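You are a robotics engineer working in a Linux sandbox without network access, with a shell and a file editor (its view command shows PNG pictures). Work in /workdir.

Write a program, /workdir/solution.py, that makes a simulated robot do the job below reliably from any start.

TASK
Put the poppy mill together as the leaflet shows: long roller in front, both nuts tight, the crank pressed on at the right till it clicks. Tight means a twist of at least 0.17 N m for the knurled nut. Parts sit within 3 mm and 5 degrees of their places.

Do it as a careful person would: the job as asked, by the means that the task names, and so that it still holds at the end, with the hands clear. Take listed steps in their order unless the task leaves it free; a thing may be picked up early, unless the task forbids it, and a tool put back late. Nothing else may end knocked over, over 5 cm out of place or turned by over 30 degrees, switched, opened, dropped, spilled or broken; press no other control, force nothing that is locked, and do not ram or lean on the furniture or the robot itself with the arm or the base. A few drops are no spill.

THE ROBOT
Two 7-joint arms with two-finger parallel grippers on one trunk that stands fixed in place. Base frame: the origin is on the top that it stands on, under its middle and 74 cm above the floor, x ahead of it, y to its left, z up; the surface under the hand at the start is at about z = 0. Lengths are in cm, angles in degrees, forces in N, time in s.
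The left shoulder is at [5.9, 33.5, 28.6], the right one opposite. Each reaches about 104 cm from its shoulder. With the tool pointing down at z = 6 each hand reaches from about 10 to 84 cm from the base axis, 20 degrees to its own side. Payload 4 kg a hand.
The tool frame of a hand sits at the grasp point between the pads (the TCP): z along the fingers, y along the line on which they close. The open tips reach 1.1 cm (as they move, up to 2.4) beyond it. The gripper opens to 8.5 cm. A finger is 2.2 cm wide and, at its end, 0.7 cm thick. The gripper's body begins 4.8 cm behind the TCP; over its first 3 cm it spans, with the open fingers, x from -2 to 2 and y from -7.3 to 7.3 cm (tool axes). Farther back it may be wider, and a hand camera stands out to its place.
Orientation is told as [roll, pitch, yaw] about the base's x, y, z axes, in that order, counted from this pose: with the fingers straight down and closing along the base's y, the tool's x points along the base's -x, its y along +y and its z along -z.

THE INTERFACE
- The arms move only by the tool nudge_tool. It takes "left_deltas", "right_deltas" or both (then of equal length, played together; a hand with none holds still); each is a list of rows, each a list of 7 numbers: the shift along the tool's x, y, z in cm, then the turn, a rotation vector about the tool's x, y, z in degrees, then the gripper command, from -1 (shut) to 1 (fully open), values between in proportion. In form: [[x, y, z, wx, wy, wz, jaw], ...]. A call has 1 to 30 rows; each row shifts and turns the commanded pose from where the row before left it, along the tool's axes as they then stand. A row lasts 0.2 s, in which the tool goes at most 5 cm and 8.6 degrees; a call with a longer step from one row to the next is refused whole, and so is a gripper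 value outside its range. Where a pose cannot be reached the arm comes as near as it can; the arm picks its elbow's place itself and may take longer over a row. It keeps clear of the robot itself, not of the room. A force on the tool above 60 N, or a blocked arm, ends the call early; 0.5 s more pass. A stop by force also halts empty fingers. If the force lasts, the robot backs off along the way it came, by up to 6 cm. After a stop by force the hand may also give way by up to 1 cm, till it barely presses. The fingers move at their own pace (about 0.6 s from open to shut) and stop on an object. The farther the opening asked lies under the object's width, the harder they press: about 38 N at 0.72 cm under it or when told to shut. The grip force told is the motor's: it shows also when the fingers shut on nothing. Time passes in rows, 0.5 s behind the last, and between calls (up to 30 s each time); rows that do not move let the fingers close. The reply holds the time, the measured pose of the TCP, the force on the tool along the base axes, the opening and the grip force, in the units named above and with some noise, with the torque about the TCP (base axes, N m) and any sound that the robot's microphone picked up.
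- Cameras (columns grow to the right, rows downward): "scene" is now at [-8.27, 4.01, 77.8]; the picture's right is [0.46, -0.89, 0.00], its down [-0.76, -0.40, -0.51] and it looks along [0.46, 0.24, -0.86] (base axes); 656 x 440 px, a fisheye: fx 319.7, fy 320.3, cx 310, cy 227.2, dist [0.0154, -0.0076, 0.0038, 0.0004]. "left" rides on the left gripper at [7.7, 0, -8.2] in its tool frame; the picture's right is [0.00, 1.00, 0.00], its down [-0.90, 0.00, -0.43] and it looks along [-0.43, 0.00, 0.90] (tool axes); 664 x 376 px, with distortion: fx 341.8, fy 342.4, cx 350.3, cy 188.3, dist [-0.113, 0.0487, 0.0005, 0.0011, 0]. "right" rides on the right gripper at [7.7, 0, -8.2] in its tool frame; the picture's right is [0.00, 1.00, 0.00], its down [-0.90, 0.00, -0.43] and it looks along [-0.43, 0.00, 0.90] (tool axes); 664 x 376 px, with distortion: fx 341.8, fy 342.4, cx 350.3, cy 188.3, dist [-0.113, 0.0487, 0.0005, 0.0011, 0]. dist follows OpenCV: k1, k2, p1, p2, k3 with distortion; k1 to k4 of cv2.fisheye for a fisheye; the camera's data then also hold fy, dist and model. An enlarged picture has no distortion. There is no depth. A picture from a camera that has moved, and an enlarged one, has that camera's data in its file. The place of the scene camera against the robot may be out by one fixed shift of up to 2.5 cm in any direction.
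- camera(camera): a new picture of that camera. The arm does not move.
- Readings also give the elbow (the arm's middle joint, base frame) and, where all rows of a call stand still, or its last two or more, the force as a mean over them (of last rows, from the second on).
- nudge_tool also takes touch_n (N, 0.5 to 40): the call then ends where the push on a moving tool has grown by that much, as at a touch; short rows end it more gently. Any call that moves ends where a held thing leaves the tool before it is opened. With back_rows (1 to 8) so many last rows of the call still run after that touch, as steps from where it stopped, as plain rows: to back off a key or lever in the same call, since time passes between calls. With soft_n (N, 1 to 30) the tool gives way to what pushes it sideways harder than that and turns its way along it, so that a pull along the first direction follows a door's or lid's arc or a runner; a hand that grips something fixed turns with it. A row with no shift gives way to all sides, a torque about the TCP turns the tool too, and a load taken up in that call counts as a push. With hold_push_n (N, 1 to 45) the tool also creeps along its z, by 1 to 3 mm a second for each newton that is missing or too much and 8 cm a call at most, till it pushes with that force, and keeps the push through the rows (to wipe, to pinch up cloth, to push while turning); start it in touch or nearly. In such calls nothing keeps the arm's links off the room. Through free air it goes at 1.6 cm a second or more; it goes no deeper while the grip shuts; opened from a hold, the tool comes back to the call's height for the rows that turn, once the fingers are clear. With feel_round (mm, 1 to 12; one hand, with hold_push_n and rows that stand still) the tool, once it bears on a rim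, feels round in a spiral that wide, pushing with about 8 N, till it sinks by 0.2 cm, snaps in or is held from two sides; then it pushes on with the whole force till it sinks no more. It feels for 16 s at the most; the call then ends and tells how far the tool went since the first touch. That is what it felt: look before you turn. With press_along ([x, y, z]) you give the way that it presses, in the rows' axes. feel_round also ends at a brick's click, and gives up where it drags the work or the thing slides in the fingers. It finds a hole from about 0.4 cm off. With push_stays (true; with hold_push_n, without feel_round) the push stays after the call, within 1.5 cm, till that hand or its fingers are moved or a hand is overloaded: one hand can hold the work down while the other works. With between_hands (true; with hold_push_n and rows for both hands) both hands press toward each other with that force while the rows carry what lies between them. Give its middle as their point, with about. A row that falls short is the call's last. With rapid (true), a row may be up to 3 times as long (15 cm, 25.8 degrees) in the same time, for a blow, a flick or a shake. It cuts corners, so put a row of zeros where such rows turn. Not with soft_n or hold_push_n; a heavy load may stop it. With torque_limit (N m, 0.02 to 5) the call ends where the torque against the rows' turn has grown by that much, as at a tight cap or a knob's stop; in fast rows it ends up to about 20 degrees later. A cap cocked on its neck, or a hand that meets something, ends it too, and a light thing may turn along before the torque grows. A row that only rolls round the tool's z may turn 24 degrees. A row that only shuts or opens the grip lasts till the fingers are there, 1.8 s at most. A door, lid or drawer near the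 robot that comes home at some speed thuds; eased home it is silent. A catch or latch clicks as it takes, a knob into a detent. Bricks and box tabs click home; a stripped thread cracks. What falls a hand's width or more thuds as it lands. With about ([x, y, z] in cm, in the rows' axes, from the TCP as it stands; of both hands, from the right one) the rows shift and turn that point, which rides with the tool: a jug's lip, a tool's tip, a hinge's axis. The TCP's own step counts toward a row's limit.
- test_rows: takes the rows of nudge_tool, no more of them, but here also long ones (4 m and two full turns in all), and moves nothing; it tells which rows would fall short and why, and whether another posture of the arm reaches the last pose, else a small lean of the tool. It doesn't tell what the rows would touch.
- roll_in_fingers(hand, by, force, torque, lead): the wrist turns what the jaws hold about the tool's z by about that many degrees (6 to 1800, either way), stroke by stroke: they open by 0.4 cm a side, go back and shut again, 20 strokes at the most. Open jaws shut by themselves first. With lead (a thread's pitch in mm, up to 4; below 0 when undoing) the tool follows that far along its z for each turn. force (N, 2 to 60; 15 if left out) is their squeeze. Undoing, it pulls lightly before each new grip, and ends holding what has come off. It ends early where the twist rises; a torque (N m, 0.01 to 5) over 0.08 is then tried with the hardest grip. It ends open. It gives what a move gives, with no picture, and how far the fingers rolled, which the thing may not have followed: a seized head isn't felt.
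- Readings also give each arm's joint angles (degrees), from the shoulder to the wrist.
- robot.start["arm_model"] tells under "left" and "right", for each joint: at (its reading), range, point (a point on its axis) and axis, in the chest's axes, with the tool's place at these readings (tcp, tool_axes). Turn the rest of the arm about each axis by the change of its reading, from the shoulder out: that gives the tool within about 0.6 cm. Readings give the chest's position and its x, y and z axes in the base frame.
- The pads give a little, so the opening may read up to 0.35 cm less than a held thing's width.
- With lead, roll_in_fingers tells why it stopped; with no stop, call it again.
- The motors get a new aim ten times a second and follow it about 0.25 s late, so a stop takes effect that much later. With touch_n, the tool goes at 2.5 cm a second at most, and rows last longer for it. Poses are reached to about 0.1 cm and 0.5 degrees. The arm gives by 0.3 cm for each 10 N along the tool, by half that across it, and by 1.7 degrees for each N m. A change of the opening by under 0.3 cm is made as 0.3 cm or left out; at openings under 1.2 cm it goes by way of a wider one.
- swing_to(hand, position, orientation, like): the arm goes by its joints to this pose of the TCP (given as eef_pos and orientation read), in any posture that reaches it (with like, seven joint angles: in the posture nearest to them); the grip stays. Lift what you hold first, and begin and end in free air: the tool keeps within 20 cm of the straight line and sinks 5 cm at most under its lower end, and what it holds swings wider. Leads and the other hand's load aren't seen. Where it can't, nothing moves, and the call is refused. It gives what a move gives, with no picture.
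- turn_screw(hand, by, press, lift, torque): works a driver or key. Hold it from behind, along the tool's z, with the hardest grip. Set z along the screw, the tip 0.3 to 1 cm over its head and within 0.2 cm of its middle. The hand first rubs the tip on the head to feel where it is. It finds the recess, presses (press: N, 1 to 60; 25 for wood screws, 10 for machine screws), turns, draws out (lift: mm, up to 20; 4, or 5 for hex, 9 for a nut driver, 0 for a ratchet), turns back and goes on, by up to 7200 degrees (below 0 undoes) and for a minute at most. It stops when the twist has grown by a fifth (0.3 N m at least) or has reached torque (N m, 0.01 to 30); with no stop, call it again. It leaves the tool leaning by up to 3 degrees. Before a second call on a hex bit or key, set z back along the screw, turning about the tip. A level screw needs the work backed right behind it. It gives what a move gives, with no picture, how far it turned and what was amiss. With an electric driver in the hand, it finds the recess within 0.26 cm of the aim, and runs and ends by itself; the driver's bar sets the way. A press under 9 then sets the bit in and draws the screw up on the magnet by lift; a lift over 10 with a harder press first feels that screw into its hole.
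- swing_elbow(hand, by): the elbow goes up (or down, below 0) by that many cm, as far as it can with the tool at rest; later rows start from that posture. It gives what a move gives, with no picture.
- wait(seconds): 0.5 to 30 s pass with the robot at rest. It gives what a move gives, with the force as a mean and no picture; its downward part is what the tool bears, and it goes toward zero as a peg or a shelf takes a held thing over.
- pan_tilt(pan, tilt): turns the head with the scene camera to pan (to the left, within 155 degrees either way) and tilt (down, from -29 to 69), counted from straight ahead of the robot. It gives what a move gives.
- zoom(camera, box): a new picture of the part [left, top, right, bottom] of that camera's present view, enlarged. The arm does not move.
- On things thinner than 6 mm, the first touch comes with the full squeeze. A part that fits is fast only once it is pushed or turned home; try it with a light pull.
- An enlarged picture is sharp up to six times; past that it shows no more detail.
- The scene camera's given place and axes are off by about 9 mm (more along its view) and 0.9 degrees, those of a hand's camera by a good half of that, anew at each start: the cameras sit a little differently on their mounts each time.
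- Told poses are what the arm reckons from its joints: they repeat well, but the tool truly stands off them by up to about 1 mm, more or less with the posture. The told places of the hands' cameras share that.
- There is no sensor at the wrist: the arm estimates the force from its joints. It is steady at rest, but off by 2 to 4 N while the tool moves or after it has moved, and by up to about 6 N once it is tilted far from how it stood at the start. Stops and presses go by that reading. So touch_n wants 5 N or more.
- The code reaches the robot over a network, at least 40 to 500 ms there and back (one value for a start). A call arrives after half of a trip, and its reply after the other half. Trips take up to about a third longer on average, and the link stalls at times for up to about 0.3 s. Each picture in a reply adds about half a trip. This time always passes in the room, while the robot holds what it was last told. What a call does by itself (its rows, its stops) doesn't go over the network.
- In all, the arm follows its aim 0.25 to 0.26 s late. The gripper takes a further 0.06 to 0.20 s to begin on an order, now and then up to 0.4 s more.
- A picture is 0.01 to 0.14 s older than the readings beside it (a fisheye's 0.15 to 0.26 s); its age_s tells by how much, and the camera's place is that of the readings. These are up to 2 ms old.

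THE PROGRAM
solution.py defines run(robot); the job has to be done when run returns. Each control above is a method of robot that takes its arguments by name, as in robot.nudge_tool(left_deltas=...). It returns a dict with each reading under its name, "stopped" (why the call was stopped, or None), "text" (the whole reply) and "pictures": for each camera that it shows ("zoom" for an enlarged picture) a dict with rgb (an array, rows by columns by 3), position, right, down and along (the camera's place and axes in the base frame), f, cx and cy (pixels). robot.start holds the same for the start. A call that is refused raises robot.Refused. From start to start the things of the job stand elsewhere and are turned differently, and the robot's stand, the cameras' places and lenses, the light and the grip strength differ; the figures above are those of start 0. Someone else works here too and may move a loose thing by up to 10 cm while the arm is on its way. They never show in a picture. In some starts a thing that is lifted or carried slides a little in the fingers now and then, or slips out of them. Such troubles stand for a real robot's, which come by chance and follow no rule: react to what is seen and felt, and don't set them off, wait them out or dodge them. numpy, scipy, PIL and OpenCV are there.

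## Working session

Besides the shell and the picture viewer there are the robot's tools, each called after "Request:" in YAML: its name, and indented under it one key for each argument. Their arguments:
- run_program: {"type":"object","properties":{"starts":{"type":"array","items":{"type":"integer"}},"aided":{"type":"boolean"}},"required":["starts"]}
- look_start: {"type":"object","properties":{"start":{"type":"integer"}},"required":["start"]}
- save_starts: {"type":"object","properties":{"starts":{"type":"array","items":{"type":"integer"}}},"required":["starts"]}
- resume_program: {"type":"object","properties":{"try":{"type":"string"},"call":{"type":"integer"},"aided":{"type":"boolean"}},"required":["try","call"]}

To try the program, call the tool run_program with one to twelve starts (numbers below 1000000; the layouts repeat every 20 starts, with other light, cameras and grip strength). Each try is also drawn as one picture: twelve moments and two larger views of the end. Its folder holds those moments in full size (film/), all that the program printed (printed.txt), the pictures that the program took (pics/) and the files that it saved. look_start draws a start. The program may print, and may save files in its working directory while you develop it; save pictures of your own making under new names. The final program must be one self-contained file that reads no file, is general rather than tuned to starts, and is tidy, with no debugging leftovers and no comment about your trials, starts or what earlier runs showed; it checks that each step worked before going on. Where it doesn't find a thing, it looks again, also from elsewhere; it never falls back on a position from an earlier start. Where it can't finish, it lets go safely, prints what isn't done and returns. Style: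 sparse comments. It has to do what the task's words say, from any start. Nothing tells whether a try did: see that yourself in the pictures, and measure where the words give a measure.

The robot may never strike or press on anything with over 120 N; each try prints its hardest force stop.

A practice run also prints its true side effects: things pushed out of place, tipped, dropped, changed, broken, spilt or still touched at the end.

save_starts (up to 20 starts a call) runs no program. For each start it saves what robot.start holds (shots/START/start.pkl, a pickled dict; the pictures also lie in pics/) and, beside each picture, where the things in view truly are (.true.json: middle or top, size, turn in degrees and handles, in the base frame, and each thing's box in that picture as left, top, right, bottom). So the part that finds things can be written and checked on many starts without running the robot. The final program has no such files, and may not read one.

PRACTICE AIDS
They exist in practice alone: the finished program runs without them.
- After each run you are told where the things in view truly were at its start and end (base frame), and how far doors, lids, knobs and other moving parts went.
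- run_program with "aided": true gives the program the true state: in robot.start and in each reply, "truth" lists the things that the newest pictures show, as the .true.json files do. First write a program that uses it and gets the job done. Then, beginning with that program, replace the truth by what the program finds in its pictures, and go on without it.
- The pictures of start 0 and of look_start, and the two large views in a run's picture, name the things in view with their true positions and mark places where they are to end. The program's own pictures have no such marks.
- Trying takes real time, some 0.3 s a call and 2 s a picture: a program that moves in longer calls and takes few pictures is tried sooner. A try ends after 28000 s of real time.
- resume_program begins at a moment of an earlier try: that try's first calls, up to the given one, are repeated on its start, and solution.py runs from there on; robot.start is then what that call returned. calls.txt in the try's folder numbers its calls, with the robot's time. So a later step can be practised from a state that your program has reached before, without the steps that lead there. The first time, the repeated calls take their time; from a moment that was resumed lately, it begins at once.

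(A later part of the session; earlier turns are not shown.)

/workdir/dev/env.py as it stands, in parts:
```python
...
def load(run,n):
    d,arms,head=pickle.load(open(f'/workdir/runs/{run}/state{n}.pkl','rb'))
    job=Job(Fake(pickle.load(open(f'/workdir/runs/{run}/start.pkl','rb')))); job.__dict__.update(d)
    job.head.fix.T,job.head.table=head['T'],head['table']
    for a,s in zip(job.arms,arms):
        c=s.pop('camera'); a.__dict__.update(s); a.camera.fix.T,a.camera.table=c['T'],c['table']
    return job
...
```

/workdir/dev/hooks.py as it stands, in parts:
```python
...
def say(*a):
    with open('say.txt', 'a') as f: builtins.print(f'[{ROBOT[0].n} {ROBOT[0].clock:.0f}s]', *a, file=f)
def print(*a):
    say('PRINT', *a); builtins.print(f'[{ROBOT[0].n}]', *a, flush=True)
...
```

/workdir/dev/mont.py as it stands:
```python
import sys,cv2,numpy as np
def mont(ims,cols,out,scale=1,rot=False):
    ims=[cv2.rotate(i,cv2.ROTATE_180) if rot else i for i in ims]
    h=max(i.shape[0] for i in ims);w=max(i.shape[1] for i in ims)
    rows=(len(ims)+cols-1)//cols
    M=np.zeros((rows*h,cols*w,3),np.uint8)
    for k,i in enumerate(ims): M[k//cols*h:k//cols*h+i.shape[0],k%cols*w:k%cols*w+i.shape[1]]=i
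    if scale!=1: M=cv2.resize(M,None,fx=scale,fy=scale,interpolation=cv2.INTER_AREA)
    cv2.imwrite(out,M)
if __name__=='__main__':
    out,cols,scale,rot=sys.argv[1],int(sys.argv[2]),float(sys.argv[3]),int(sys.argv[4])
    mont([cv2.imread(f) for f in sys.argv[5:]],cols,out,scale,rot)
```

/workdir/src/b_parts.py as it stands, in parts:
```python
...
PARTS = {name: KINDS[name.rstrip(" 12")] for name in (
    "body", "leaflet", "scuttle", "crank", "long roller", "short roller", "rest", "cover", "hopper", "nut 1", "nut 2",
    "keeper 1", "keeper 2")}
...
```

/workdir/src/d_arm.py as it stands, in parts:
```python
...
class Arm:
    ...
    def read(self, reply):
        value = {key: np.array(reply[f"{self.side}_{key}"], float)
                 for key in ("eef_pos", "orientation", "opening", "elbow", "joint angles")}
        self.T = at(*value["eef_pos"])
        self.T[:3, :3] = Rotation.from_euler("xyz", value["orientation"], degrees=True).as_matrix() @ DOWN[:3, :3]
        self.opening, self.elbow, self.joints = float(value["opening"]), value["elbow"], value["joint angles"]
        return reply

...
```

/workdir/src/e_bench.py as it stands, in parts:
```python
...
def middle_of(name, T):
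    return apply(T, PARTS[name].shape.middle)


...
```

```bash
cd /workdir; cat src/f_handle.py
```

```text
# ---------------------------------------------------------------- taking and placing

BACK = 8.0
Way = collections.namedtuple("Way", "cost poses")
Plan = collections.namedtuple("Plan", "arm grip width opening poses way")


def strain(arm, T):
    """How awkward tool poses are, and the hand's roll in them."""
    _, wrist, roll, play = arm.posture(T)
    cost = tilt_of(T) / 20 + 8 / np.maximum(play, 1) + np.linalg.norm(wrist - arm.shoulder, axis=-1) / 60
    return np.where((play > 1) & (tilt_of(T) < 92), cost, np.inf), roll


def clears_table(tools, widths):
    clear = np.zeros(tools.shape[:-2], bool)
    for width in set(widths):
        rows = tools[..., widths == width, 2, :]
        clear[..., widths == width] = np.min(rows[..., :3] @ hand_shape(round(width, 1)).corners.T, -1) + rows[..., 3] > 0.1
    return clear


def squeeze_cost(gap):
    return np.inf if gap < 0.1 else 4 * max(0, 0.7 - gap)


def through(poses):
    return poses[:1] + [T for A, B in zip(poses, poses[1:]) for T in line(A, B)]


def lowered(place, height, short_by=(0,)):
    return [Way(2.5 * gap, [shifted(place, height * Z), shifted(place, gap * Z)]) for gap in short_by]


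class Planner(Bench):
    def __init__(self, robot):
        super().__init__(robot)
        self.spurned = collections.defaultdict(float)

    def pick_cost(self, arm, T, width, room, own):
        """What it costs to close in on a grip, and how wide to open for it."""
        if box_gap(apply(inv(T), own), hand_boxes(min(width + 0.5, 8.5))) < 0.05:
            return np.inf, 0
        lifted = shifted(T, 3 * Z)
        if min(room.arm_gap(arm, T), room.arm_gap(arm, T @ at(z=-BACK))) < 1 or room.hand_gap(lifted, width) < 0.1:
            return np.inf, 0
        best = (np.inf, 0)
        for extra in (2.2, 1.5, 0.9):
            opening = min(width + extra, 8.5)
            cost = (2.2 - extra) / 2
            for back in (0, 1.5, 3, 5, BACK):
                if cost < best[0]:
                    P = T @ at(z=-back)
                    near = 2 * box_gap(apply(inv(P), own), hand_boxes(opening))
                    cost = max(cost, squeeze_cost(min(room.hand_gap(P, opening), near + 0.05)))
            best = min(best, (cost, opening))
        return best

    def place_cost(self, arm, tools, width, room):
        if min(room.arm_gap(arm, T) for T in tools) < 1:
            return np.inf
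        leaving = [(tools[-1] @ at(z=-back), min(width + 0.6, 8.5)) for back in (0, 1.5, 3, 5)]
        gap = FAR
        for T, opening in leaving + [(T, width) for T in through(tools)]:
            if gap >= 0.1:
                gap = min(gap, room.hand_gap(T, opening))
        return squeeze_cost(gap) / 2

    def choose(self, name, ways, upright=False, ignore=(), here=None):
        """The best arm, grip and way for a part. A way is a list of the part's poses that ends at its place."""
        kind, room = PARTS[name], self.room(None, name, *ignore)
        clutter = Room(self.things(name, "body", *self.fitted, *ignore), self.walls)
        ways = [way for way in ways if min(clutter.gap(apply(T, kind.shape.cloud[::2])) for T in through(way.poses)) > 0.4]
        if not ways:
            return None
        holder = next((arm for arm in self.arms if arm.held == name), None)
        choices = [(inv(holder.hold), holder.opening, 0)] if holder else kind.grips
        here = holder.T @ holder.hold if holder else self.places[name] if here is None else here
        grips, widths, extras = (np.array(column) for column in zip(*choices))
        options = []
        for arm in [holder] if holder else self.arms:
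            start, roll = strain(arm, here @ grips)
            start = np.maximum(start, strain(arm, here @ grips @ at(z=-BACK))[0]) + extras + self.spurned[name, arm.side]
            start[(tilt_of(here @ grips) > 70) | ~clears_table(here @ grips, widths)] = np.inf
            start = np.zeros(1) if holder else start
            usable = np.flatnonzero(np.isfinite(start))
            for w, way in enumerate(ways):
                first, last = ((way.poses[k] @ kind.alike)[:, None] @ grips[usable] for k in (0, -1))
                s, u = np.nonzero((tilt_of(last) < (4 if upright else 92)) & clears_table(last, widths[usable]))
                (finish, end_roll), g = strain(arm, last[s, u]), usable[u]
                total = np.maximum(finish, strain(arm, first[s, u])[0]) + np.abs(end_roll - roll[g]) / 200 + start[g] + way.cost
                options += [(total[k], self.arms.index(arm), w, s[k], g[k]) for k in np.argsort(total)[:1000] if total[k] < np.inf]
        own, picks, puts, best = apply(here, kind.shape.cloud), {}, {}, (np.inf, None)
        for cost, a, w, s, g in sorted(options):
            if cost >= best[0] - 0.2 or len(puts) > 1500:
                break
            arm, (grip, width, _) = self.arms[a], choices[g]
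            if (a, g) not in picks:
                picks[a, g] = (0, width) if holder else self.pick_cost(arm, here @ grip, width, room, own)
            if cost + picks[a, g][0] >= best[0]:
                continue
            poses = [T @ kind.alike[s] for T in ways[w].poses]
            key = (a, w, (np.round(poses[-1] @ grip, 2) + 0.0).tobytes())
            if key not in puts:
                puts[key] = self.place_cost(arm, [T @ grip for T in poses], width, room)
            if cost + picks[a, g][0] + puts[key] < best[0]:
                best = (cost + picks[a, g][0] + puts[key], Plan(arm, grip, width, picks[a, g][1], poses, ways[w]))
        return best[1]

    def free_spots(self, name, near):
        """Bare places on the table, within easy reach and away from the work."""
        radius, body = PARTS[name].shape.radius, self.places["body"]
        taken = [apply(T, shape.cloud[apply(T, shape.cloud)[:, 2] < 27]) for shape, T in self.things(name)]
        taken.append(apply(body, [(-15, 0, 0), (-20, 0, 0), (-7, -13, 0), (4, -13, 0)]))
        clear = np.minimum(cKDTree(np.vstack(taken)[:, :2]).query(GRID[:, :2])[0], self.inside(GRID) - 2) - radius
        reach = np.min([np.abs(np.linalg.norm(GRID[:, :2] - arm.shoulder[:2], axis=1) - 40) for arm in self.arms], axis=0)
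        cost = np.maximum(7 - clear, 0) + reach / 5 + np.linalg.norm(GRID - near, axis=1) / 15
        cost += np.linalg.norm(GRID - body[:3, 3], axis=1) / 20 + np.where(clear > 2, 3 * ~self.seen, np.inf)
        spots = []
        while len(spots) < 4 and np.isfinite(cost.min()):
            spots.append(GRID[np.argmin(cost)])
            cost[np.linalg.norm(GRID - spots[-1], axis=1) < 12] = np.inf
        return spots

    def resting_ways(self, name, near):
        """Ways to lay a part on the free spots: a list for each lie, the usual lies first."""
        spots, groups = self.free_spots(name, near), []
        for lie in PARTS[name].on_table:
            yaws = range(0, 360 // PARTS[name].turns, 30) if abs(lie[2, 2]) > 0.99 else range(0, 360, 30)
            groups.append([Way(0.4 * rank, [at(*spot + 3 * Z) @ rot_z(yaw) @ lie, at(*spot) @ rot_z(yaw) @ lie])
                           for (rank, spot), yaw in itertools.product(enumerate(spots), yaws)])
        return groups

    def plan_aside(self, name, near):
        return next(filter(None, (self.choose(name, ways) for ways in self.resting_ways(name, near))), None)

    def plan_regrasp(self, name, ways, upright):
        """A plan that lays a part down so that it can then go its way, or else so that it gets nearer to that."""
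        groups, good = self.resting_ways(name, middle_of(name, self.places[name])), []
        for group in groups:
            onward = [way for way in group if self.choose(name, ways, upright, here=way.poses[-1])]
            good += onward
            if plan := self.choose(name, onward):
                return plan
        for group in groups:
            for _ in range(10):
                plan = self.choose(name, group)
                if plan is None:
                    break
                if self.choose(name, good, here=plan.poses[-1]):
                    return plan
                group = [way for way in group if way is not plan.way]
        plans = (self.choose(name, [way for way in group if self.random.random() < 0.3]) for group in groups)
        return next(filter(None, plans), None)

    def blocker(self, name, ways, upright):
        """The loose part that keeps this one from being taken or placed, if any does."""
        loose = [n for n in self.places if n not in FIXTURES + self.fitted + [name]]
        plan = self.choose(name, ways, upright, loose) if loose else None
        if plan is None:
            return None
        poses = through(plan.poses)
        tools = [T @ plan.grip for T in poses + [self.places[name]]]

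        def gap(other):
            room = Room([(PARTS[other].shape, self.places[other])], [])
            return min([room.hand_gap(T, plan.opening) for T in tools] + [room.arm_gap(plan.arm, T) for T in tools]
                       + [room.gap(apply(T, PARTS[name].shape.cloud[::2])) for T in poses])

        return min(loose, key=gap)


class Handler(Planner):
    def take(self, name, plan, lift=3 * Z):
        """Picks a part up; tells whether it lay as the plan had it."""
        arm, expected = plan.arm, self.places[name]
        arm.asked = plan.opening
        if not self.reach(arm, expected @ plan.grip @ at(z=-BACK)):
            self.spurned[name, arm.side] += 1.5
            return False
        self.inspect(arm, name)
        distance, angle = apart(expected, self.places[name])
        if distance > 0.6 or angle > 8:
            return False
        T = self.places[name] @ plan.grip
        if not arm.can_follow(line(arm.T, T) + line(T, shifted(T, lift))):
            self.spurned[name, arm.side] += 1.5
            return False
        arm.way_out = [T @ at(z=-BACK)]
        arm.go(T @ at(z=-4.5))
        if arm.feel(T, 10) > 0.25:
            self.lose(name)
            raise Trouble(f"the fingers met something on their way to the {name}")
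        arm.set_jaws(SHUT)
        if not max(-0.45, 0.05 - plan.width) < arm.opening - plan.width < 0.35:
            arm.set_jaws(plan.opening)
            self.lose(name)
            raise Trouble(f"the fingers didn't close on the {name}")
        arm.held, arm.hold, arm.way_out = name, inv(plan.grip), [shifted(T, lift)]
        self.lose(name)
        self.handled.add(name)
        arm.go(arm.way_out[0], 0.7)
        arm.way_out = []
        return True

    def sight(self, arm, also=()):
        """Measures how the part sits in the hand, in a picture that takes in some other points too."""
        name, shape = arm.held, PARTS[arm.held].shape
        view = arm.picture(np.vstack([around(name, arm.T @ arm.hold, 1), *also]))
        hiders, best, pads = self.hiders(arm, name), (0.0, None), at(z=tip_reach(arm.opening) - 0.5)
        for slide, swing in itertools.product((0, 0.6), (0, 12, -12, 25, -25)):
            hold = Guess(pads @ pose((0, 0, slide), (0, swing, 0)) @ inv(pads) @ arm.hold, (0.3, 0.06, 0.3, 1, 5, 1))
            adjust([(view, shape, hold, True, hiders)], [hold], FINE)
            score = match(view, shape, arm.T @ hold.T, hiders).score
            if score > best[0] + 0.03:
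                best = (score, hold.T)
            if best[0] > 0.6:
                break
        if best[0] < 0.35:
            raise Trouble(f"the {name} doesn't sit in the fingers as it was taken")
        arm.hold = best[1]
        return view

    def locate(self, arm, view, anchor):
        """Where this hand's camera sees a thing whose place is already known well."""
        guess = Guess(self.places[anchor], KNOWN)
        adjust([(view, PARTS[anchor].shape, guess, False, self.hiders(arm, anchor))], [guess], FINE[1:])
        return guess.T

    def let_go(self, arm):
        room, width = self.room(arm), arm.opening
        roomy = (extra for extra in (2, 1.2)
                 if min(room.hand_gap(arm.T @ at(z=-back), min(width + extra, 8.5)) for back in (0, 2, 4)) > 0.25)
        self.places[arm.held], arm.held = arm.T @ arm.hold, None
        arm.set_jaws(min(width + next(roomy, 0.7), 8.5))
        self.withdraw(arm)

    def withdraw(self, arm):
        room, T, arm.way_out = self.room(arm), arm.T, []
        for back in np.arange(1, 17):
            further = arm.T @ at(z=-back)
            if arm.posture(further)[3] < 0 or back > 3 and room.whole_gap(arm, further) < 0.1:
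                break
            T = further
            if back >= 6 and room.whole_gap(arm, T) > 2.3:
                break
        arm.go(T, 1.2)

    def back_out(self, arm):
        while arm.way_out:
            arm.go(arm.way_out.pop(), 0.8)

    def check(self, arm, name, anchor, poses):
        """Measures a part that should have one of these poses; tells its pose against the anchor."""
        shape, hiders = PARTS[name].shape, self.hiders(arm, name)
        view = arm.picture(np.vstack([around(name, T, 3) for T in poses]))
        base, found = self.locate(arm, view, anchor), []
        for T in poses:
            guess = Guess(T, (0.3, 0.3, 0.3, 3, 3, 3))
            adjust([(view, shape, guess, False, hiders)], [guess], FINE)
            found.append((match(view, shape, guess.T, hiders).score, inv(base) @ guess.T))
        score, T = max(found, key=lambda f: f[0])
        if score < 0.35:
            self.lose(name, poses[len(poses) // 2])
            raise Trouble(f"the {name} isn't to be seen where it was put")
        self.places[name] = self.places[anchor] @ T
        return T

    def lay_down(self, name, plan):
        arm = plan.arm
        self.move(arm, plan.poses[0] @ inv(arm.hold))
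        self.sight(arm)
        above, down = (T @ inv(arm.hold) for T in plan.poses)
        arm.go(above)
        arm.way_out = [above]
        arm.feel(shifted(down, -0.2 * Z), 6)
        self.let_go(arm)
        self.trusted.add(name)
        self.inspect(arm, name)

    def make_way(self, name, ways, upright):
        """Moves what keeps a part from going its way, or lays the part itself down anew."""
        other = self.blocker(name, ways, upright)
        plan = None if other else self.plan_regrasp(name, ways, upright)
        if plan is None:
            other = other or self.blocker(name, sum(self.resting_ways(name, middle_of(name, self.places[name])), []), False)
            plan = other and self.plan_aside(other, middle_of(other, self.places[other]))
            if not plan:
                self.lose(other or name)
                raise Trouble(f"neither hand can get hold of the {other or name}")
        if self.take(other or name, plan):
            self.lay_down(other or name, plan)

    def free_hands(self):
        """Backs both hands out and puts down what they hold."""
        for arm in self.arms:
            if arm.slipped:
                self.lose(arm.held, arm.T @ arm.hold, *self.leads[arm.held])
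                arm.held, arm.slipped = None, False
                self.withdraw(arm)
            self.back_out(arm)
            if arm.held:
                plan = self.plan_aside(arm.held, arm.T[:3, 3] * [1, 1, 0])
                if plan is None:
                    raise Trouble(f"there is nowhere to put the {arm.held} down")
                self.lay_down(arm.held, plan)
```

```bash
cd /workdir; cat src/g_job.py; cat dev/main.py dev/hooks.py dev/mk.sh dev/env.py dev/sub.py
```

```text
# ---------------------------------------------------------------- the leaflet's steps

def scuttle_ways():
    return [Way(lift / 8 + (15 - start) / 2, [at(x, 0, FLOOR + z) for x, z in (
        (-start, lift), (-2, lift), (-2, 0.25), (SCUTTLE_X, 0.25), (SCUTTLE_X, 0))])
        for lift in (0.8, 2.2, 3.7) for start in (15, 13.5)]


def crank_pose(swing, y=CRANK_SEAT):
    return at(-SLOT_X, -y, AXLE_Z) @ rot_y(90 + swing) @ rot_x(90)


def crank_ways():
    return [Way(abs(swing) / 60, [crank_pose(swing, AXLE_END + 1.2), crank_pose(swing)]) for swing in range(-90, 91, 15)]


def lowering(title, names, place, height, short_by=(0,), anchor="body"):
    return Step(title, names, anchor, place, lowered(place, height, short_by))


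Step = collections.namedtuple("Step", "title names anchor place ways")
SIDES = (("left", STUD_Y), ("right", -STUD_Y))
STEPS = [
    Step("scuttle", ["scuttle"], "body", at(SCUTTLE_X, 0, FLOOR), scuttle_ways()),
    lowering("long roller", ["long roller"], at(-SLOT_X, 0, AXLE_Z), 5.2),
    lowering("short roller", ["short roller"], at(SLOT_X, 0, AXLE_Z), 5.2, (0, 0.3, 0.6, 1, 1.5, 2, 2.6)),
    *[lowering(f"{side} keeper", ["keeper 1", "keeper 2"], at(0, y, KEEPER_Z), 3) for side, y in SIDES],
    *[Step(f"{side} nut", ["nut 1", "nut 2"], "body", at(0, y, NUT_Z), lowered(at(0, y, STUD_TOP - 0.1), 1.2))
      for side, y in SIDES],
    Step("crank", ["crank"], "body", crank_pose(0), crank_ways()),
    lowering("hopper", ["hopper"], at(z=LEDGE_Z), 4.5),
    lowering("cover", ["cover"], at(z=HOPPER_TOP - COVER_LIP), 4, anchor="hopper"),
]


def misplacement(name, T, place):
    """By how many cm and degrees a part is off its place; a round one may have any turn about its axis."""
    off = inv(place) @ T
    if "roller" in name or "nut" in name or name == "crank":
        k = 1 if "roller" in name else 2
        along = abs(off[k, k]) if name == "short roller" else off[k, k]
        return np.linalg.norm(off[:3, 3]), np.degrees(np.arccos(np.clip(along, -1, 1)))
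    return np.linalg.norm(off[:3, 3]), min(apart(S, off)[1] for S in PARTS[name].alike)


def in_place(name, T, place):
    distance, angle = misplacement(name, T, place)
    return distance < 0.27 and angle < 4.5


class Job(Handler):
    clicked = False

    def fit(self, step):
        for _ in range(15):
            try:
                self.free_hands()
                if self.attempt(step):
                    return
            except (Trouble, self.robot.Refused) as trouble:
                print(f"{step.title}: {trouble}")
        raise Trouble(f"the {step.title} can't be fitted")

    def attempt(self, step):
        """Fits a part, or else does what has to come first; tells whether it is in place."""
        if self.missing():
            self.find_again()
        anchor = self.places[step.anchor]
        names = sorted((name for name in step.names if name in self.places and name not in self.fitted),
                       key=lambda name: apart(self.places[name], anchor @ step.place)[0])
        if not names:
            raise Trouble("the part is nowhere to be seen")
        name, found = names[0], inv(anchor) @ self.places[names[0]]
        distance, angle = misplacement(name, found, step.place)
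        if "nut" in name and distance < 0.9 and angle < 10:
            plan = self.choose(name, lowered(self.places[name], 0), True)
            if plan is None or not self.take(name, plan, 0 * Z):
                return False
            found = self.tighten(plan.arm, name, step.place)
        elif not in_place(name, found, step.place) or name == "crank" and not self.clicked:
            ways, upright = [Way(way.cost, [anchor @ T for T in way.poses]) for way in step.ways], "nut" in name
            plans = ((name, self.choose(name, ways, upright)) for name in names)
            name, plan = next(((name, plan) for name, plan in plans if plan), (name, None))
            if plan is None:
                self.make_way(name, ways, upright)
                return False
            on_axle = name == "crank" and distance < 2 and angle < 15
            if not self.take(name, plan, 3 * (-anchor[:3, 1] if on_axle else Z)):
                return False
            found = self.put_in(step, name, plan.arm, [inv(anchor) @ T for T in plan.poses])
        if not in_place(name, found, step.place):
            raise Trouble("the {} sits {:.1f} cm and {:.0f} degrees off its place".format(name, *misplacement(name, found, step.place)))
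        if name == "crank" and not self.clicked:
            raise Trouble("the crank hasn't clicked")
        self.fitted.append(name)
        return True

    def aim(self, step, arm, poses):
        """Brings the held part to the start of its way in; tells the tool's poses along that way."""
        anchor = self.places[step.anchor]
        self.move(arm, anchor @ poses[0] @ inv(arm.hold))
        view = self.sight(arm, [(anchor @ poses[1])[:3, 3] + 2.5 * np.r_[np.eye(3), -np.eye(3)]])
        anchor = self.locate(arm, view, step.anchor)
        tools = [anchor @ T @ inv(arm.hold) for T in poses]
        room = self.room(None)
        if min(room.hand_gap(T, arm.opening) for T in through(tools)) < 0.02 or not arm.can_follow(through(tools)):
            raise Trouble(f"the {arm.held} has slid in the fingers and has to be taken anew")
        arm.go(tools[0])
        return tools

    def put_in(self, step, name, arm, poses):
        """Takes the held part along its way in and lets go; tells where it then is against the anchor."""
        insert = self.start_nut if "nut" in name else self.press_on if name == "crank" else self.slide_in
        for _ in range(3):
            tools = self.aim(step, arm, poses)
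            arm.way_out, self.leads[name] = tools[:1], [self.places[step.anchor] @ poses[-1]]
            if insert(arm, tools):
                break
            self.back_out(arm)
        else:
            self.spurned[name, arm.side] += 1
            raise Trouble(f"the {name} doesn't go home")
        if "nut" in name:
            return self.tighten(arm, name, step.place)
        self.let_go(arm)
        if name == "crank":
            self.robot.wait(seconds=4)
            swings = [self.places["body"] @ crank_pose(swing) for swing in range(-90, 91, 10)]
            if not self.clicked:
                self.check(arm, name, "body", swings)
                self.push_home(arm)
            return self.check(arm, name, "body", swings)
        lands = shifted(poses[-1], Z * (step.place[2, 3] - poses[-1][2, 3]))
        return self.check(arm, name, step.anchor, [self.places[step.anchor] @ lands])

    def slide_in(self, arm, tools):
        for T in tools[1:-1]:
            if arm.feel(T) > 0.3:
                return False
            arm.way_out.append(T)
        return arm.feel(shifted(tools[-1], -0.1 * Z)) < 0.3

    def start_nut(self, arm, tools):
        if np.linalg.norm(arm.hold[:2, 3] - arm.hold[:2, 2] / arm.hold[2, 2] * arm.hold[2, 3]) > 0.6:
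            raise Trouble("the nut sits askew in the fingers")
        return 0.3 < arm.feel(shifted(tools[-1], -0.6 * Z), 6, 0.1) < 0.8

    def tighten(self, arm, name, place):
        """Runs the nut down, looking after every two turns how far it has come."""
        body, self.places[name], arm.held = self.places["body"], arm.T @ arm.hold, None
        arm.way_out = [shifted(arm.T, 4 * Z)]
        arm.roll(240, TIGHT)
        torque, stops = TIGHT, 0
        for _ in range(9):
            found = self.check(arm, name, "body", [self.places[name]])
            left = found[2, 3] - NUT_Z
            if stops == 2 or misplacement(name, shifted(found, -left * Z), place)[0] > 0.3:
                break
            grasp = apply(self.places[name], (0, 0, 0.35 + tip_reach(2.45)))
            arm.go(at(*grasp) @ rot_z(turn_of(arm.T @ inv(DOWN))[2]) @ DOWN)
            if arm.roll(120 if stops else np.clip(360 * left / PITCH, 360, 720), torque):
                stops += 1
            elif left < 0.05:
                torque = max(0.2, torque - 0.03)
        self.withdraw(arm)
        if stops < 2:
            raise Trouble("the nut doesn't come tight")
        return found

    def press_on(self, arm, tools):
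        way = unit(tools[-1][:3, 3] - tools[0][:3, 3])
        if arm.feel(shifted(tools[-1], 0.3 * way), 8, 0.1) > 1.1:
            return False
        self.clicked = arm.press(way, (14, 19, 24))
        arm.hold = inv(arm.T) @ tools[-1] @ arm.hold
        return True

    def push_home(self, arm):
        """Pushes on the crank's hub with the shut fingers."""
        way, T = self.places["body"][:3, 1], arm.T.copy()
        x, _, z = way @ T[:3, :3]
        T[:3, 3] = apply(self.places["crank"], (0, 0, 2.19)) - T[:3, :3] @ [1.1 * x, 0, tip_reach(SHUT) - 0.8 * (1 - z)]
        arm.set_jaws(SHUT)
        self.move(arm, shifted(T, -1.5 * way))
        arm.way_out = [arm.T]
        if abs(arm.feel(shifted(T, 0.7 * way), 8, 0.1) - 0.7) < 0.6:
            self.clicked = arm.press(way, (20, 26, 32, 38, 44))
        self.back_out(arm)
        self.withdraw(arm)


def _wrap(cls, name, before=None, after=None):
    f = getattr(cls, name)
    def g(self, *a, **k):
        t0 = time.process_time()
        if before: before(self, *a, **k)
        r = f(self, *a, **k)
        if after: after(self, r, time.process_time() - t0, *a, **k)
        return r
    setattr(cls, name, g)
def _plan(self, p, dt, name, *a, **k):
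    if 'here' in k: return
    if p is None: say('choose', name, 'NONE', k, f'{dt:.1f}s'); return
    A, B = self.places[name] @ p.grip if name in self.places else p.arm.T, p.poses[-1] @ p.grip
    say('choose', name, p.arm.side, 'w', p.width, 'open', p.opening, 'pick', A[:3, 3], f'tilt {tilt_of(A):.0f} roll {p.arm.posture(A)[2]:.0f} play {p.arm.posture(A)[3]:.0f}',
        'put', B[:3, 3], f'tilt {tilt_of(B):.0f} roll {p.arm.posture(B)[2]:.0f} play {p.arm.posture(B)[3]:.0f}', f'{dt:.1f}s')
_wrap(Planner, 'choose', after=_plan)
_wrap(Arm, 'feel', after=lambda s, r, dt, T, *a, **k: say('  feel short', round(r, 2), 'err', six(inv(T) @ s.T), 'F', ROBOT[0].last[s.side + '_ft_force']))
_wrap(Arm, 'set_jaws', after=lambda s, r, dt, o: say('  jaws', o, s.opening, 'F', ROBOT[0].last[s.side + '_ft_force']))
_wrap(Handler, 'sight', before=lambda s, arm, *a: setattr(s, '_h', arm.hold), after=lambda s, r, dt, arm, *a: say('  sight hold', (arm.hold - s._h)[:3, 3], turn_of(arm.hold @ inv(s._h))))
_wrap(Handler, 'locate', after=lambda s, r, dt, arm, view, anchor: (match(view, PARTS[anchor].shape, r, s.hiders(arm, anchor)), say('  anchor', six(inv(s.places[anchor]) @ r))))
_wrap(Handler, 'check', after=lambda s, r, dt, arm, name, *a: say('CHECK', name, six(r)))
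_wrap(Handler, 'make_way', before=lambda s, name, *a: print('ASIDE', name))
_wrap(Job, 'attempt', before=lambda s, step: snapshot(s))
_wrap(Job, 'slide_in', after=lambda s, r, dt, arm, t: r or print('caught', arm.held))
_wrap(Arm, 'straighten', before=lambda s: setattr(s, '_e', s.joints), after=lambda s, r, dt: s._e is s.joints or say('  straighten', s.side, s._e, s.joints))
_wrap(Bench, 'find_again', before=lambda s: say('FIND AGAIN'))
_wrap(Arm, 'roll', after=lambda s, r, dt, by, tq: say('  roll', round(by), tq, r, ROBOT[0].last.get('fingers rolled'), 'z', s.T[2, 3]))
_wrap(Arm, 'press', before=lambda s, *a: setattr(s, '_t', s.T), after=lambda s, r, dt, way, f: print('PRESS', r, LOG[-2][2]['hold_push_n'], np.round(LOG[-2][2]['press_along'], 1), 'went', round(way @ (s.T - s._t)[:3, 3], 2)))
_wrap(Bench, 'inspect', before=lambda s, arm, n: setattr(s, '_p', s.places[n]), after=lambda s, r, dt, arm, n: say('  inspect', n, six(s.places[n]), 'moved', np.round(apart(s._p, s.places[n]), 2)))
_wrap(Bench, 'travel', after=lambda s, r, dt, arm, goal: say('  travel', arm.side, r, goal[:3, 3], 'err', six(inv(goal) @ arm.T), 'elbow off', round(float(np.linalg.norm(arm.elbow - arm.posture(arm.T)[0]))), [round(v) for v in ROBOT[0].last.get(arm.side + '_joint angles', [])[:3]], f'{dt:.1f}s'))
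def snapshot(job):
    arms = [{k: v for k, v in a.__dict__.items() if k != 'robot'} for a in job.arms]
    flat = lambda c: dict(T=c.fix.T, table=c.table)
    for a in arms: a['camera'] = flat(a['camera'])
    d = {k: v for k, v in job.__dict__.items() if k not in ('robot', 'arms', 'head', 'trunk') and k[0] != '_'}
    pickle.dump((d, arms, flat(job.head)), open(f'state{ROBOT[0].n}.pkl', 'wb'))
def restore(robot, path):
    d, arms, head = pickle.load(open(path, 'rb'))
    start0 = pickle.load(open(os.path.dirname(path) + '/start.pkl', 'rb'))
    now, robot.start = robot.start, start0
    job = Job(robot); job.__dict__.update(d); pickle.dump(start0, open('start.pkl', 'wb'))
    job.head.fix.T, job.head.table = head['T'], head['table']
    for a, s in zip(job.arms, arms):
        c = s.pop('camera'); a.__dict__.update(s); a.camera.fix.T, a.camera.table = c['T'], c['table']
    return job
def run(robot):
    ROBOT[0] = robot = Counting(robot, int(RESUME.split('state')[-1][:-4]) if RESUME else 0)
    try:
        if RESUME: job = JOB[0] = restore(robot, '/workdir/runs/' + RESUME)
        else:
            pickle.dump(dict(robot.start), open('start.pkl', 'wb'))
            job = JOB[0] = Job(robot); job.survey()
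        for step in STEPS[len(job.fitted):UPTO]:
            snapshot(job); say('==== STEP', step.title)
            job.fit(step)
        for arm in job.arms: job.park(arm)
        snapshot(job); print('END')
    except Trouble as e: print('TROUBLE', e); snapshot(JOB[0])
    finally: finish_logs()


# ================= development hooks
import pickle, time, os
np.set_printoptions(precision=2, suppress=True, linewidth=200)
class Counting:
    def __init__(s, robot, n=0): s._r, s.n, s.start, s.Refused, s.clock = robot, n, robot.start, robot.Refused, 0; s.last=None
    def __getattr__(s, k):
        f = getattr(s._r, k)
        def call(**kw):
            s.n += 1
            r = f(**kw)
            s.clock = r.get('clock', s.clock); s.last = r
            if 'truth' in r: s.truth = r['truth']
            if k == 'test_rows' and any('fall short' in q for q in r): LOG.append((s.n, k, {}, r['text']))
            if k not in ('zoom', 'camera', 'test_rows'):
                LOG.append((s.n, k, {a: b for a, b in kw.items() if 'deltas' not in a}, r['text']))
                st = r.get('stopped') or ''
                if st and 'as much as was asked' not in st and 'torque asked' not in st or r.get('heard'): say('   >', k, st[:110], r.get('heard'))
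            return r
        return call
LOG, VIEWS, ROBOT = [], [], [None]
import builtins
def say(*a):
    with open('say.txt', 'a') as f: builtins.print(f'[{ROBOT[0].n} {ROBOT[0].clock:.0f}s]', *a, file=f)
def print(*a):
    say('PRINT', *a); builtins.print(f'[{ROBOT[0].n}]', *a, flush=True)
def six(T): return np.r_[T[:3, 3], turn_of(T)]
def overlay(view, objs, hiders=()):
    im = np.ascontiguousarray(view.rgb[:, :, ::-1]).copy()
    for k, (sh, T) in enumerate(objs):
        P, _ = view.edge_spots(sh, T, list(hiders), sh.radius / 40)
        for u in view.project(apply(T, P)): im[int(round(u[1])), int(round(u[0]))] = (255, 255, 0)
    return im if view.tool is None else np.ascontiguousarray(im[::-1, ::-1])
_match = match
def match(view, shape, T, others):
    r = _match(view, shape, T, others)
    name = ([n for n, k in KINDS.items() if k.shape is shape] + ['stub'])[0]
    import inspect as _i
    who = _i.stack()[1].function
    if who not in ('find', 'settle', 'find_again'):
        if name == 'crank' and who == 'check' and r[0] < 0.4: return r
        say('  match', who, name, np.round(r[:2], 2))
        if view.tool is not None:
            cv2.imwrite(f'o{ROBOT[0].n:03d}_{name.replace(" ", "_")}.jpg', overlay(view, [(shape, T)], others))
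    return r
_find = find
def find(view, kind, lies, area, others, spread=ON_TABLE):
    r = _find(view, kind, lies, area, others, spread)
    name = [n for n, k in KINDS.items() if k is kind][0]
    say('  find', view.camera.name, name, round(r[0], 2), None if r[1] is None else six(r[1]))
    if r[1] is not None and view.tool is not None: cv2.imwrite(f'o{ROBOT[0].n:03d}_find_{name.replace(" ", "_")}.jpg', overlay(view, [(kind.shape, r[1])], others))
    return r
_picture = Arm.picture
def picture(self, points=None):
    v = _picture(self, points)
    VIEWS.append(dict(n=ROBOT[0].n, rgb=cv2.imencode('.png', v.rgb)[1], f=v.f, centre=v.centre, told=v.told, tool=v.tool, fix=self.camera.fix.T.copy(), side=self.side, opening=self.opening, table=v.table, held=self.held, hold=self.hold, places=dict(JOB[0].places)))
    return v
Arm.picture = picture
JOB = [None]
_head = Bench.head_view
def head_view(self):
    v = _head(self)
    VIEWS.append(dict(n=ROBOT[0].n, rgb=cv2.imencode('.png', v.rgb)[1], f=v.f, centre=v.centre, told=v.told, tool=None, fix=self.head.fix.T.copy(), side='scene', table=v.table, places=dict(self.places), arms=[(a.T, a.elbow, a.opening) for a in self.arms]))
    return v
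Bench.head_view = head_view
_look_round = Bench.look_round
def look_round(self, point, *skip):
    self._looks = _look_round(self, point, *skip); say('  looks', len(self._looks), 'at', point)
    return self._looks
Bench.look_round = look_round
_cand = Bench.candidates
def candidates(self, looks, name, point, fallen):
    t0 = time.process_time(); r = _cand(self, looks, name, point, fallen); top = sorted(r, key=lambda f: -f[0])
    shown = []
    for f in top:
        if len(shown) < 3 and all(max(apart(f[3], g[3])) > 8 for g in shown): shown.append(f); say('  cand', name, fallen, np.round(f[:3], 2), six(f[3]), f'{time.process_time() - t0:.1f}s')
    if top: cv2.imwrite(f'o{ROBOT[0].n:03d}_seek{int(fallen)}.jpg', np.hstack([overlay(v, [(PARTS[name].shape, top[0][3])], h) for v, h in looks]))
    return r
Bench.candidates = candidates
def finish_logs():
    with open('log.txt', 'w') as f:
        for n, k, kw, t in LOG: f.write(f'--- {n} {k} {kw}\n{t}\n')
    import resource; say('MEM', resource.getrusage(resource.RUSAGE_SELF).ru_maxrss >> 10, 'CPU', round(time.process_time()))
    pickle.dump(VIEWS, open('views.pkl', 'wb'))
#!/bin/bash
# usage: mk.sh UPTO [RESUME] [extra file]
cd /workdir
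(cat src/*.py dev/hooks.py; echo "UPTO, RESUME = ${1:-None}, '${2}'"; cat dev/main.py $3) > solution.py
python3 -c "import ast;ast.parse(open('solution.py').read())"
import sys,glob,pickle,json,time
sys.path.insert(0,'/workdir/dev')
from mont import mont
for _f in sorted(glob.glob('/workdir/src/[a-z]_*.py')): exec(compile(open(_f).read(),_f,'exec'))
np.set_printoptions(precision=2,suppress=True,linewidth=200)
def draw(view,objs,im=None,col=(255,255,0),step=.1):
    if im is None: im=np.ascontiguousarray(view.rgb[:,:,::-1]).copy()
    for k,(sh,T) in enumerate(objs):
        P,_=view.edge_spots(sh,T,objs[:k]+objs[k+1:],step)
        for u in view.project(apply(T,P)): im[int(round(u[1])),int(round(u[0]))]=col
    return im
def yaw(T): return np.degrees(np.arctan2(T[1,0],T[0,0]))
def views(run):
    out=[]
    for d in pickle.load(open(f'/workdir/runs/{run}/views.pkl','rb')):
        cam=Camera(d['side'],[.5]*6); cam.fix.T=d['fix']; cam.table=d['table']+np.float32(np.log(200))*(d['table'][0]<7); T=d['told']
        v=View(dict(rgb=cv2.imdecode(d['rgb'],1),f=d['f'],cx=d['centre'][0],cy=d['centre'][1],position=T[:3,3],right=T[:3,0],down=T[:3,1],along=T[:3,2]),cam,d['tool'])
        v.d=d; out.append(v)
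    return {v.d['n']:v for v in out}
def six(T): return np.r_[T[:3,3],turn_of(T)]
def big(view,objs,box=None,k=3,step=.05,hiders=()):
    im=cv2.resize(np.ascontiguousarray(view.rgb[:,:,::-1]),None,fx=k,fy=k,interpolation=cv2.INTER_CUBIC)
    for sh,T in objs:
        P,_=view.edge_spots(sh,T,list(hiders),step)
        for u in (view.project(apply(T,P))+.5)*k-.5: im[int(round(u[1])),int(round(u[0]))]=(255,255,0)
    im=im[::-1,::-1]
    if box: im=im[box[1]*k:box[3]*k,box[0]*k:box[2]*k]
    return np.ascontiguousarray(im)
class Fake:
    Refused=RuntimeError
    def __init__(s,start): s.start=start
    def test_rows(s,**k): return {}
def load(run,n):
    d,arms,head=pickle.load(open(f'/workdir/runs/{run}/state{n}.pkl','rb'))
    job=Job(Fake(pickle.load(open(f'/workdir/runs/{run}/start.pkl','rb')))); job.__dict__.update(d)
    job.head.fix.T,job.head.table=head['T'],head['table']
    for a,s in zip(job.arms,arms):
        c=s.pop('camera'); a.__dict__.update(s); a.camera.fix.T,a.camera.table=c['T'],c['table']
    return job
def ways_of(job,step): return [Way(w.cost,[job.places[step.anchor]@T for T in w.poses]) for w in step.ways]
def sub(path, old, new):
    path = '/workdir/' + path
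    s = open(path).read()
    assert s.count(old) == 1, (path, old, s.count(old))
    open(path, 'w').write(s.replace(old, new))
def between(path, start, end, new):
    path = '/workdir/' + path
    s = open(path).read()
    assert s.count(start) == 1, (path, start, s.count(start))
    a = s.index(start); b = s.index(end, a) if end else len(s)
    open(path, 'w').write(s[:a] + new + s[b:])
```

```bash
cd /workdir; ls runs/024_start6; cat > dev/s1.py <<'E'
exec(open('/workdir/dev/env.py').read())
import os,re
for run in sorted(glob.glob('/workdir/runs/02[45]_*'),key=lambda r:int(r.split('start')[-1])):
    n=max(int(f.split('state')[-1][:-4]) for f in glob.glob(run+'/state*.pkl'))
    job=load(os.path.basename(run),n)
    s=int(run.split('start')[-1])
    print(run,n,'missing',[p for p in PARTS if p not in job.places], open(run+'/say.txt').read().strip().split('\n')[-1])
E
OMP_NUM_THREADS=1 python3 dev/s1.py; ls shots shots/6 shots/6/pics; cat shots/6/pics/*scene*.true.json | head -c 2500
```

```text
calls.txt
film
film.png
log.txt
o018_find_body.jpg
o027_body.jpg
o033_find_body.jpg
o042_body.jpg
o051_seek0.jpg
o057_seek0.jpg
o065_stub.jpg
pics
printed.txt
say.txt
solution.py
start.pkl
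state67.pkl
views.pkl
/workdir/runs/024_start6 67 missing [] [67 137s] MEM 325 CPU 32
/workdir/runs/024_start7 52 missing [] [52 92s] MEM 315 CPU 28
/workdir/runs/024_start8 65 missing [] [65 108s] MEM 314 CPU 30
/workdir/runs/024_start9 50 missing [] [50 105s] MEM 321 CPU 28
/workdir/runs/024_start10 54 missing [] [54 103s] MEM 321 CPU 28
/workdir/runs/024_start11 51 missing [] [51 93s] MEM 315 CPU 23
/workdir/runs/024_start12 51 missing [] [51 82s] MEM 321 CPU 26
/workdir/runs/025_start13 54 missing [] [54 121s] MEM 316 CPU 30
/workdir/runs/025_start14 54 missing [] [54 106s] MEM 319 CPU 27
/workdir/runs/025_start15 56 missing [] [56 102s] MEM 321 CPU 30
/workdir/runs/025_start16 51 missing [] [51 91s] MEM 321 CPU 28
/workdir/runs/025_start17 50 missing [] [50 93s] MEM 321 CPU 27
/workdir/runs/025_start18 60 missing [] [60 105s] MEM 319 CPU 29
/workdir/runs/025_start19 57 missing [] [57 118s] MEM 321 CPU 27
shots:
0
1
10
11
12
13
14
15
16
17
18
19
2
20
21
3
31
4
5
51
6
7
8
9

shots/6:
pics
start.pkl

shots/6/pics:
000_left.json
000_left.png
000_left.true.json
000_right.json
000_right.png
000_right.true.json
000_scene.json
000_scene.png
000_scene.true.json
{"time_s": 0.0, "things": [{"name": "meal scuttle", "centre": [22.7, -9.9, 2.5], "size": [7.7, 14.2, 5.0], "yaw": 119.0, "tilt": 0, "foot_top_z": [0.0, 5.0], "box": [220, 226, 279, 275]}, {"name": "long roller", "centre": [31.7, -33.6, 2.8], "size": [3.6, 3.6, 15.2], "yaw": 23.0, "tilt": 90, "foot_top_z": [0.6, 5.0], "box": [283, 155, 311, 196]}, {"name": "short roller", "centre": [24.5, -35.2, 2.8], "size": [3.6, 3.6, 12.4], "yaw": 23.0, "tilt": 90, "foot_top_z": [0.7, 4.9], "box": [307, 172, 331, 207]}, {"name": "axle keeper", "centre": [48.3, -6.2, 1.6], "size": [2.4, 6.8, 3.2], "yaw": 174.0, "tilt": 0, "foot_top_z":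 [0.0, 3.3]}, {"name": "axle keeper", "centre": [22.2, 3.1, 1.6], "size": [2.4, 6.8, 3.2], "yaw": -74.0, "tilt": 0, "foot_top_z": [0.0, 3.3], "box": [191, 268, 218, 293]}, {"name": "seed hopper", "centre": [53.8, 13.0, 4.3], "size": [7.8, 12.0, 8.5], "yaw": 164.0, "tilt": 0, "foot_top_z": [0.0, 8.5], "box": [99, 187, 150, 238]}, {"name": "hopper cover", "centre": [46.7, -26.9, 1.8], "size": [8.2, 11.6, 3.5], "yaw": -112.0, "tilt": 0, "foot_top_z": [0.0, 3.5], "box": [232, 140, 267, 177]}, {"name": "knurled nut", "centre": [42.7, 11.9, 0.8], "size": [2.5, 2.4, 1.6], "yaw": -104.0, "tilt": 0, "foot_top_z": [0.0, 1.6], "box": [140, 238, 150, 248]}, {"name": "knurled nut", "centre": [39.2, 20.3, 0.8], "size": [2.5, 2.4, 1.6], "yaw": -93.0, "tilt": 0, "foot_top_z": [0.0, 1.6], "box": [122, 264, 132, 274]}, {"name": "mill crank", "centre": [44.7, -42.1, 1.1], "size": [8.8, 2.2, 5.8], "yaw": 142.0, "tilt": 89, "foot_top_z": [-0.2, 2.3], "box": [285, 126, 303, 149]}, {"name": "roller rest", "centre": [27.9, -33.7, 1.6], "size": [11.2, 12.4, 3.2], "yaw": -67.0, "tilt": 0, "foot_top_z": [0.0, 3.2], "box": [277, 160, 337, 213]}]}
```

```bash
cd /workdir; cat > dev/s1.py <<'E'
exec(open('/workdir/dev/env.py').read())
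import os,re
NAMES={'scuttle':'meal scuttle','long roller':'long roller','short roller':'short roller','keeper':'axle keeper','hopper':'seed hopper','cover':'hopper cover','nut':'knurled nut','crank':'mill crank','rest':'roller rest'}
for run in sorted(glob.glob('/workdir/runs/02[45]_*'),key=lambda r:int(r.split('start')[-1])):
    n=max(int(f.split('state')[-1][:-4]) for f in glob.glob(run+'/state*.pkl'))
    job=load(os.path.basename(run),n)
    s=int(run.split('start')[-1])
    th=sum((json.load(open(f))['things'] for f in glob.glob(f'/workdir/shots/{s}/pics/*.true.json')),[])
    out=[]
    for name,T in job.places.items():
        k=NAMES.get(name.rstrip(' 12'))
        if not k: continue
        c=[np.linalg.norm(np.array(t['centre'])[:2]-middle_of(name,T)[:2]) for t in th if t['name']==k]
        out.append(f'{name[:5]} {min(c):.1f}' if c else f'{name[:5]} ?')
    print(s,' | '.join(out))
E
OMP_NUM_THREADS=1 python3 dev/s1.py; cat runs/024_start6/printed.txt
```

```text
6 scutt 0.0 | crank 0.1 | long  0.1 | short 0.1 | rest 0.0 | cover 0.0 | hoppe 0.0 | nut 1 0.0 | nut 2 0.0 | keepe 0.1 | keepe 36.9
7 scutt 0.1 | crank 0.0 | long  0.1 | short 0.1 | rest 0.0 | cover 0.2 | hoppe 0.1 | nut 1 0.1 | nut 2 0.1 | keepe 0.1 | keepe 0.1
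8 scutt 0.1 | long  0.1 | short 0.1 | rest 0.0 | cover 0.1 | hoppe 0.1 | nut 1 0.1 | nut 2 0.1 | keepe 0.2 | keepe 0.1 | crank 0.0
9 scutt 0.0 | crank 0.1 | long  0.1 | short 0.1 | rest ? | cover 0.1 | hoppe 0.1 | nut 1 0.1 | nut 2 0.1 | keepe 0.1 | keepe 0.1
10 scutt 0.0 | crank 0.2 | long  0.1 | short 0.1 | rest 0.1 | cover 0.1 | hoppe 0.1 | nut 1 0.2 | nut 2 0.1 | keepe 0.1 | keepe 0.1
11 scutt 0.1 | crank 0.1 | long  0.1 | short 0.1 | rest 0.2 | cover 0.1 | hoppe 0.1 | nut 1 0.1 | nut 2 0.1 | keepe 0.1 | keepe 0.1
12 scutt 0.0 | crank 0.2 | long  0.0 | short 0.1 | rest 0.1 | cover 0.1 | hoppe 0.1 | nut 1 0.1 | nut 2 0.1 | keepe 0.0 | keepe 0.0
13 scutt 0.0 | crank 0.1 | long  0.2 | short 0.1 | rest 0.0 | cover 0.1 | hoppe 0.1 | nut 1 0.1 | nut 2 0.1 | keepe 0.0 | keepe 0.0
14 scutt 0.1 | crank 0.1 | long  0.1 | short 0.0 | rest 0.1 | cover 0.1 | hoppe 0.0 | nut 1 0.0 | nut 2 0.1 | keepe 0.0 | keepe 0.0
15 scutt 0.1 | long  0.1 | short 0.2 | rest 0.1 | cover 0.1 | hoppe 0.1 | nut 1 0.1 | nut 2 0.1 | keepe 0.0 | keepe 0.0 | crank 0.1
16 scutt 0.1 | crank 0.2 | long  0.1 | short 0.1 | rest 0.1 | cover 0.1 | hoppe 0.1 | nut 1 0.1 | nut 2 0.1 | keepe 0.1 | keepe 0.1
17 scutt 0.1 | crank 0.1 | long  0.1 | short 0.1 | rest 0.2 | cover 0.2 | hoppe 0.1 | nut 1 0.2 | nut 2 0.3 | keepe 0.2 | keepe 62.7
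18 scutt 0.1 | long  0.0 | short 0.0 | rest 0.1 | cover 0.1 | hoppe 0.1 | nut 1 0.2 | nut 2 0.2 | keepe 0.1 | keepe 0.1 | crank ?
19 scutt 0.1 | crank 0.1 | long  0.1 | short 0.0 | rest ? | cover 0.1 | hoppe 0.0 | nut 1 0.1 | nut 2 0.0 | keepe 0.2 | keepe 0.1
[67] END
```

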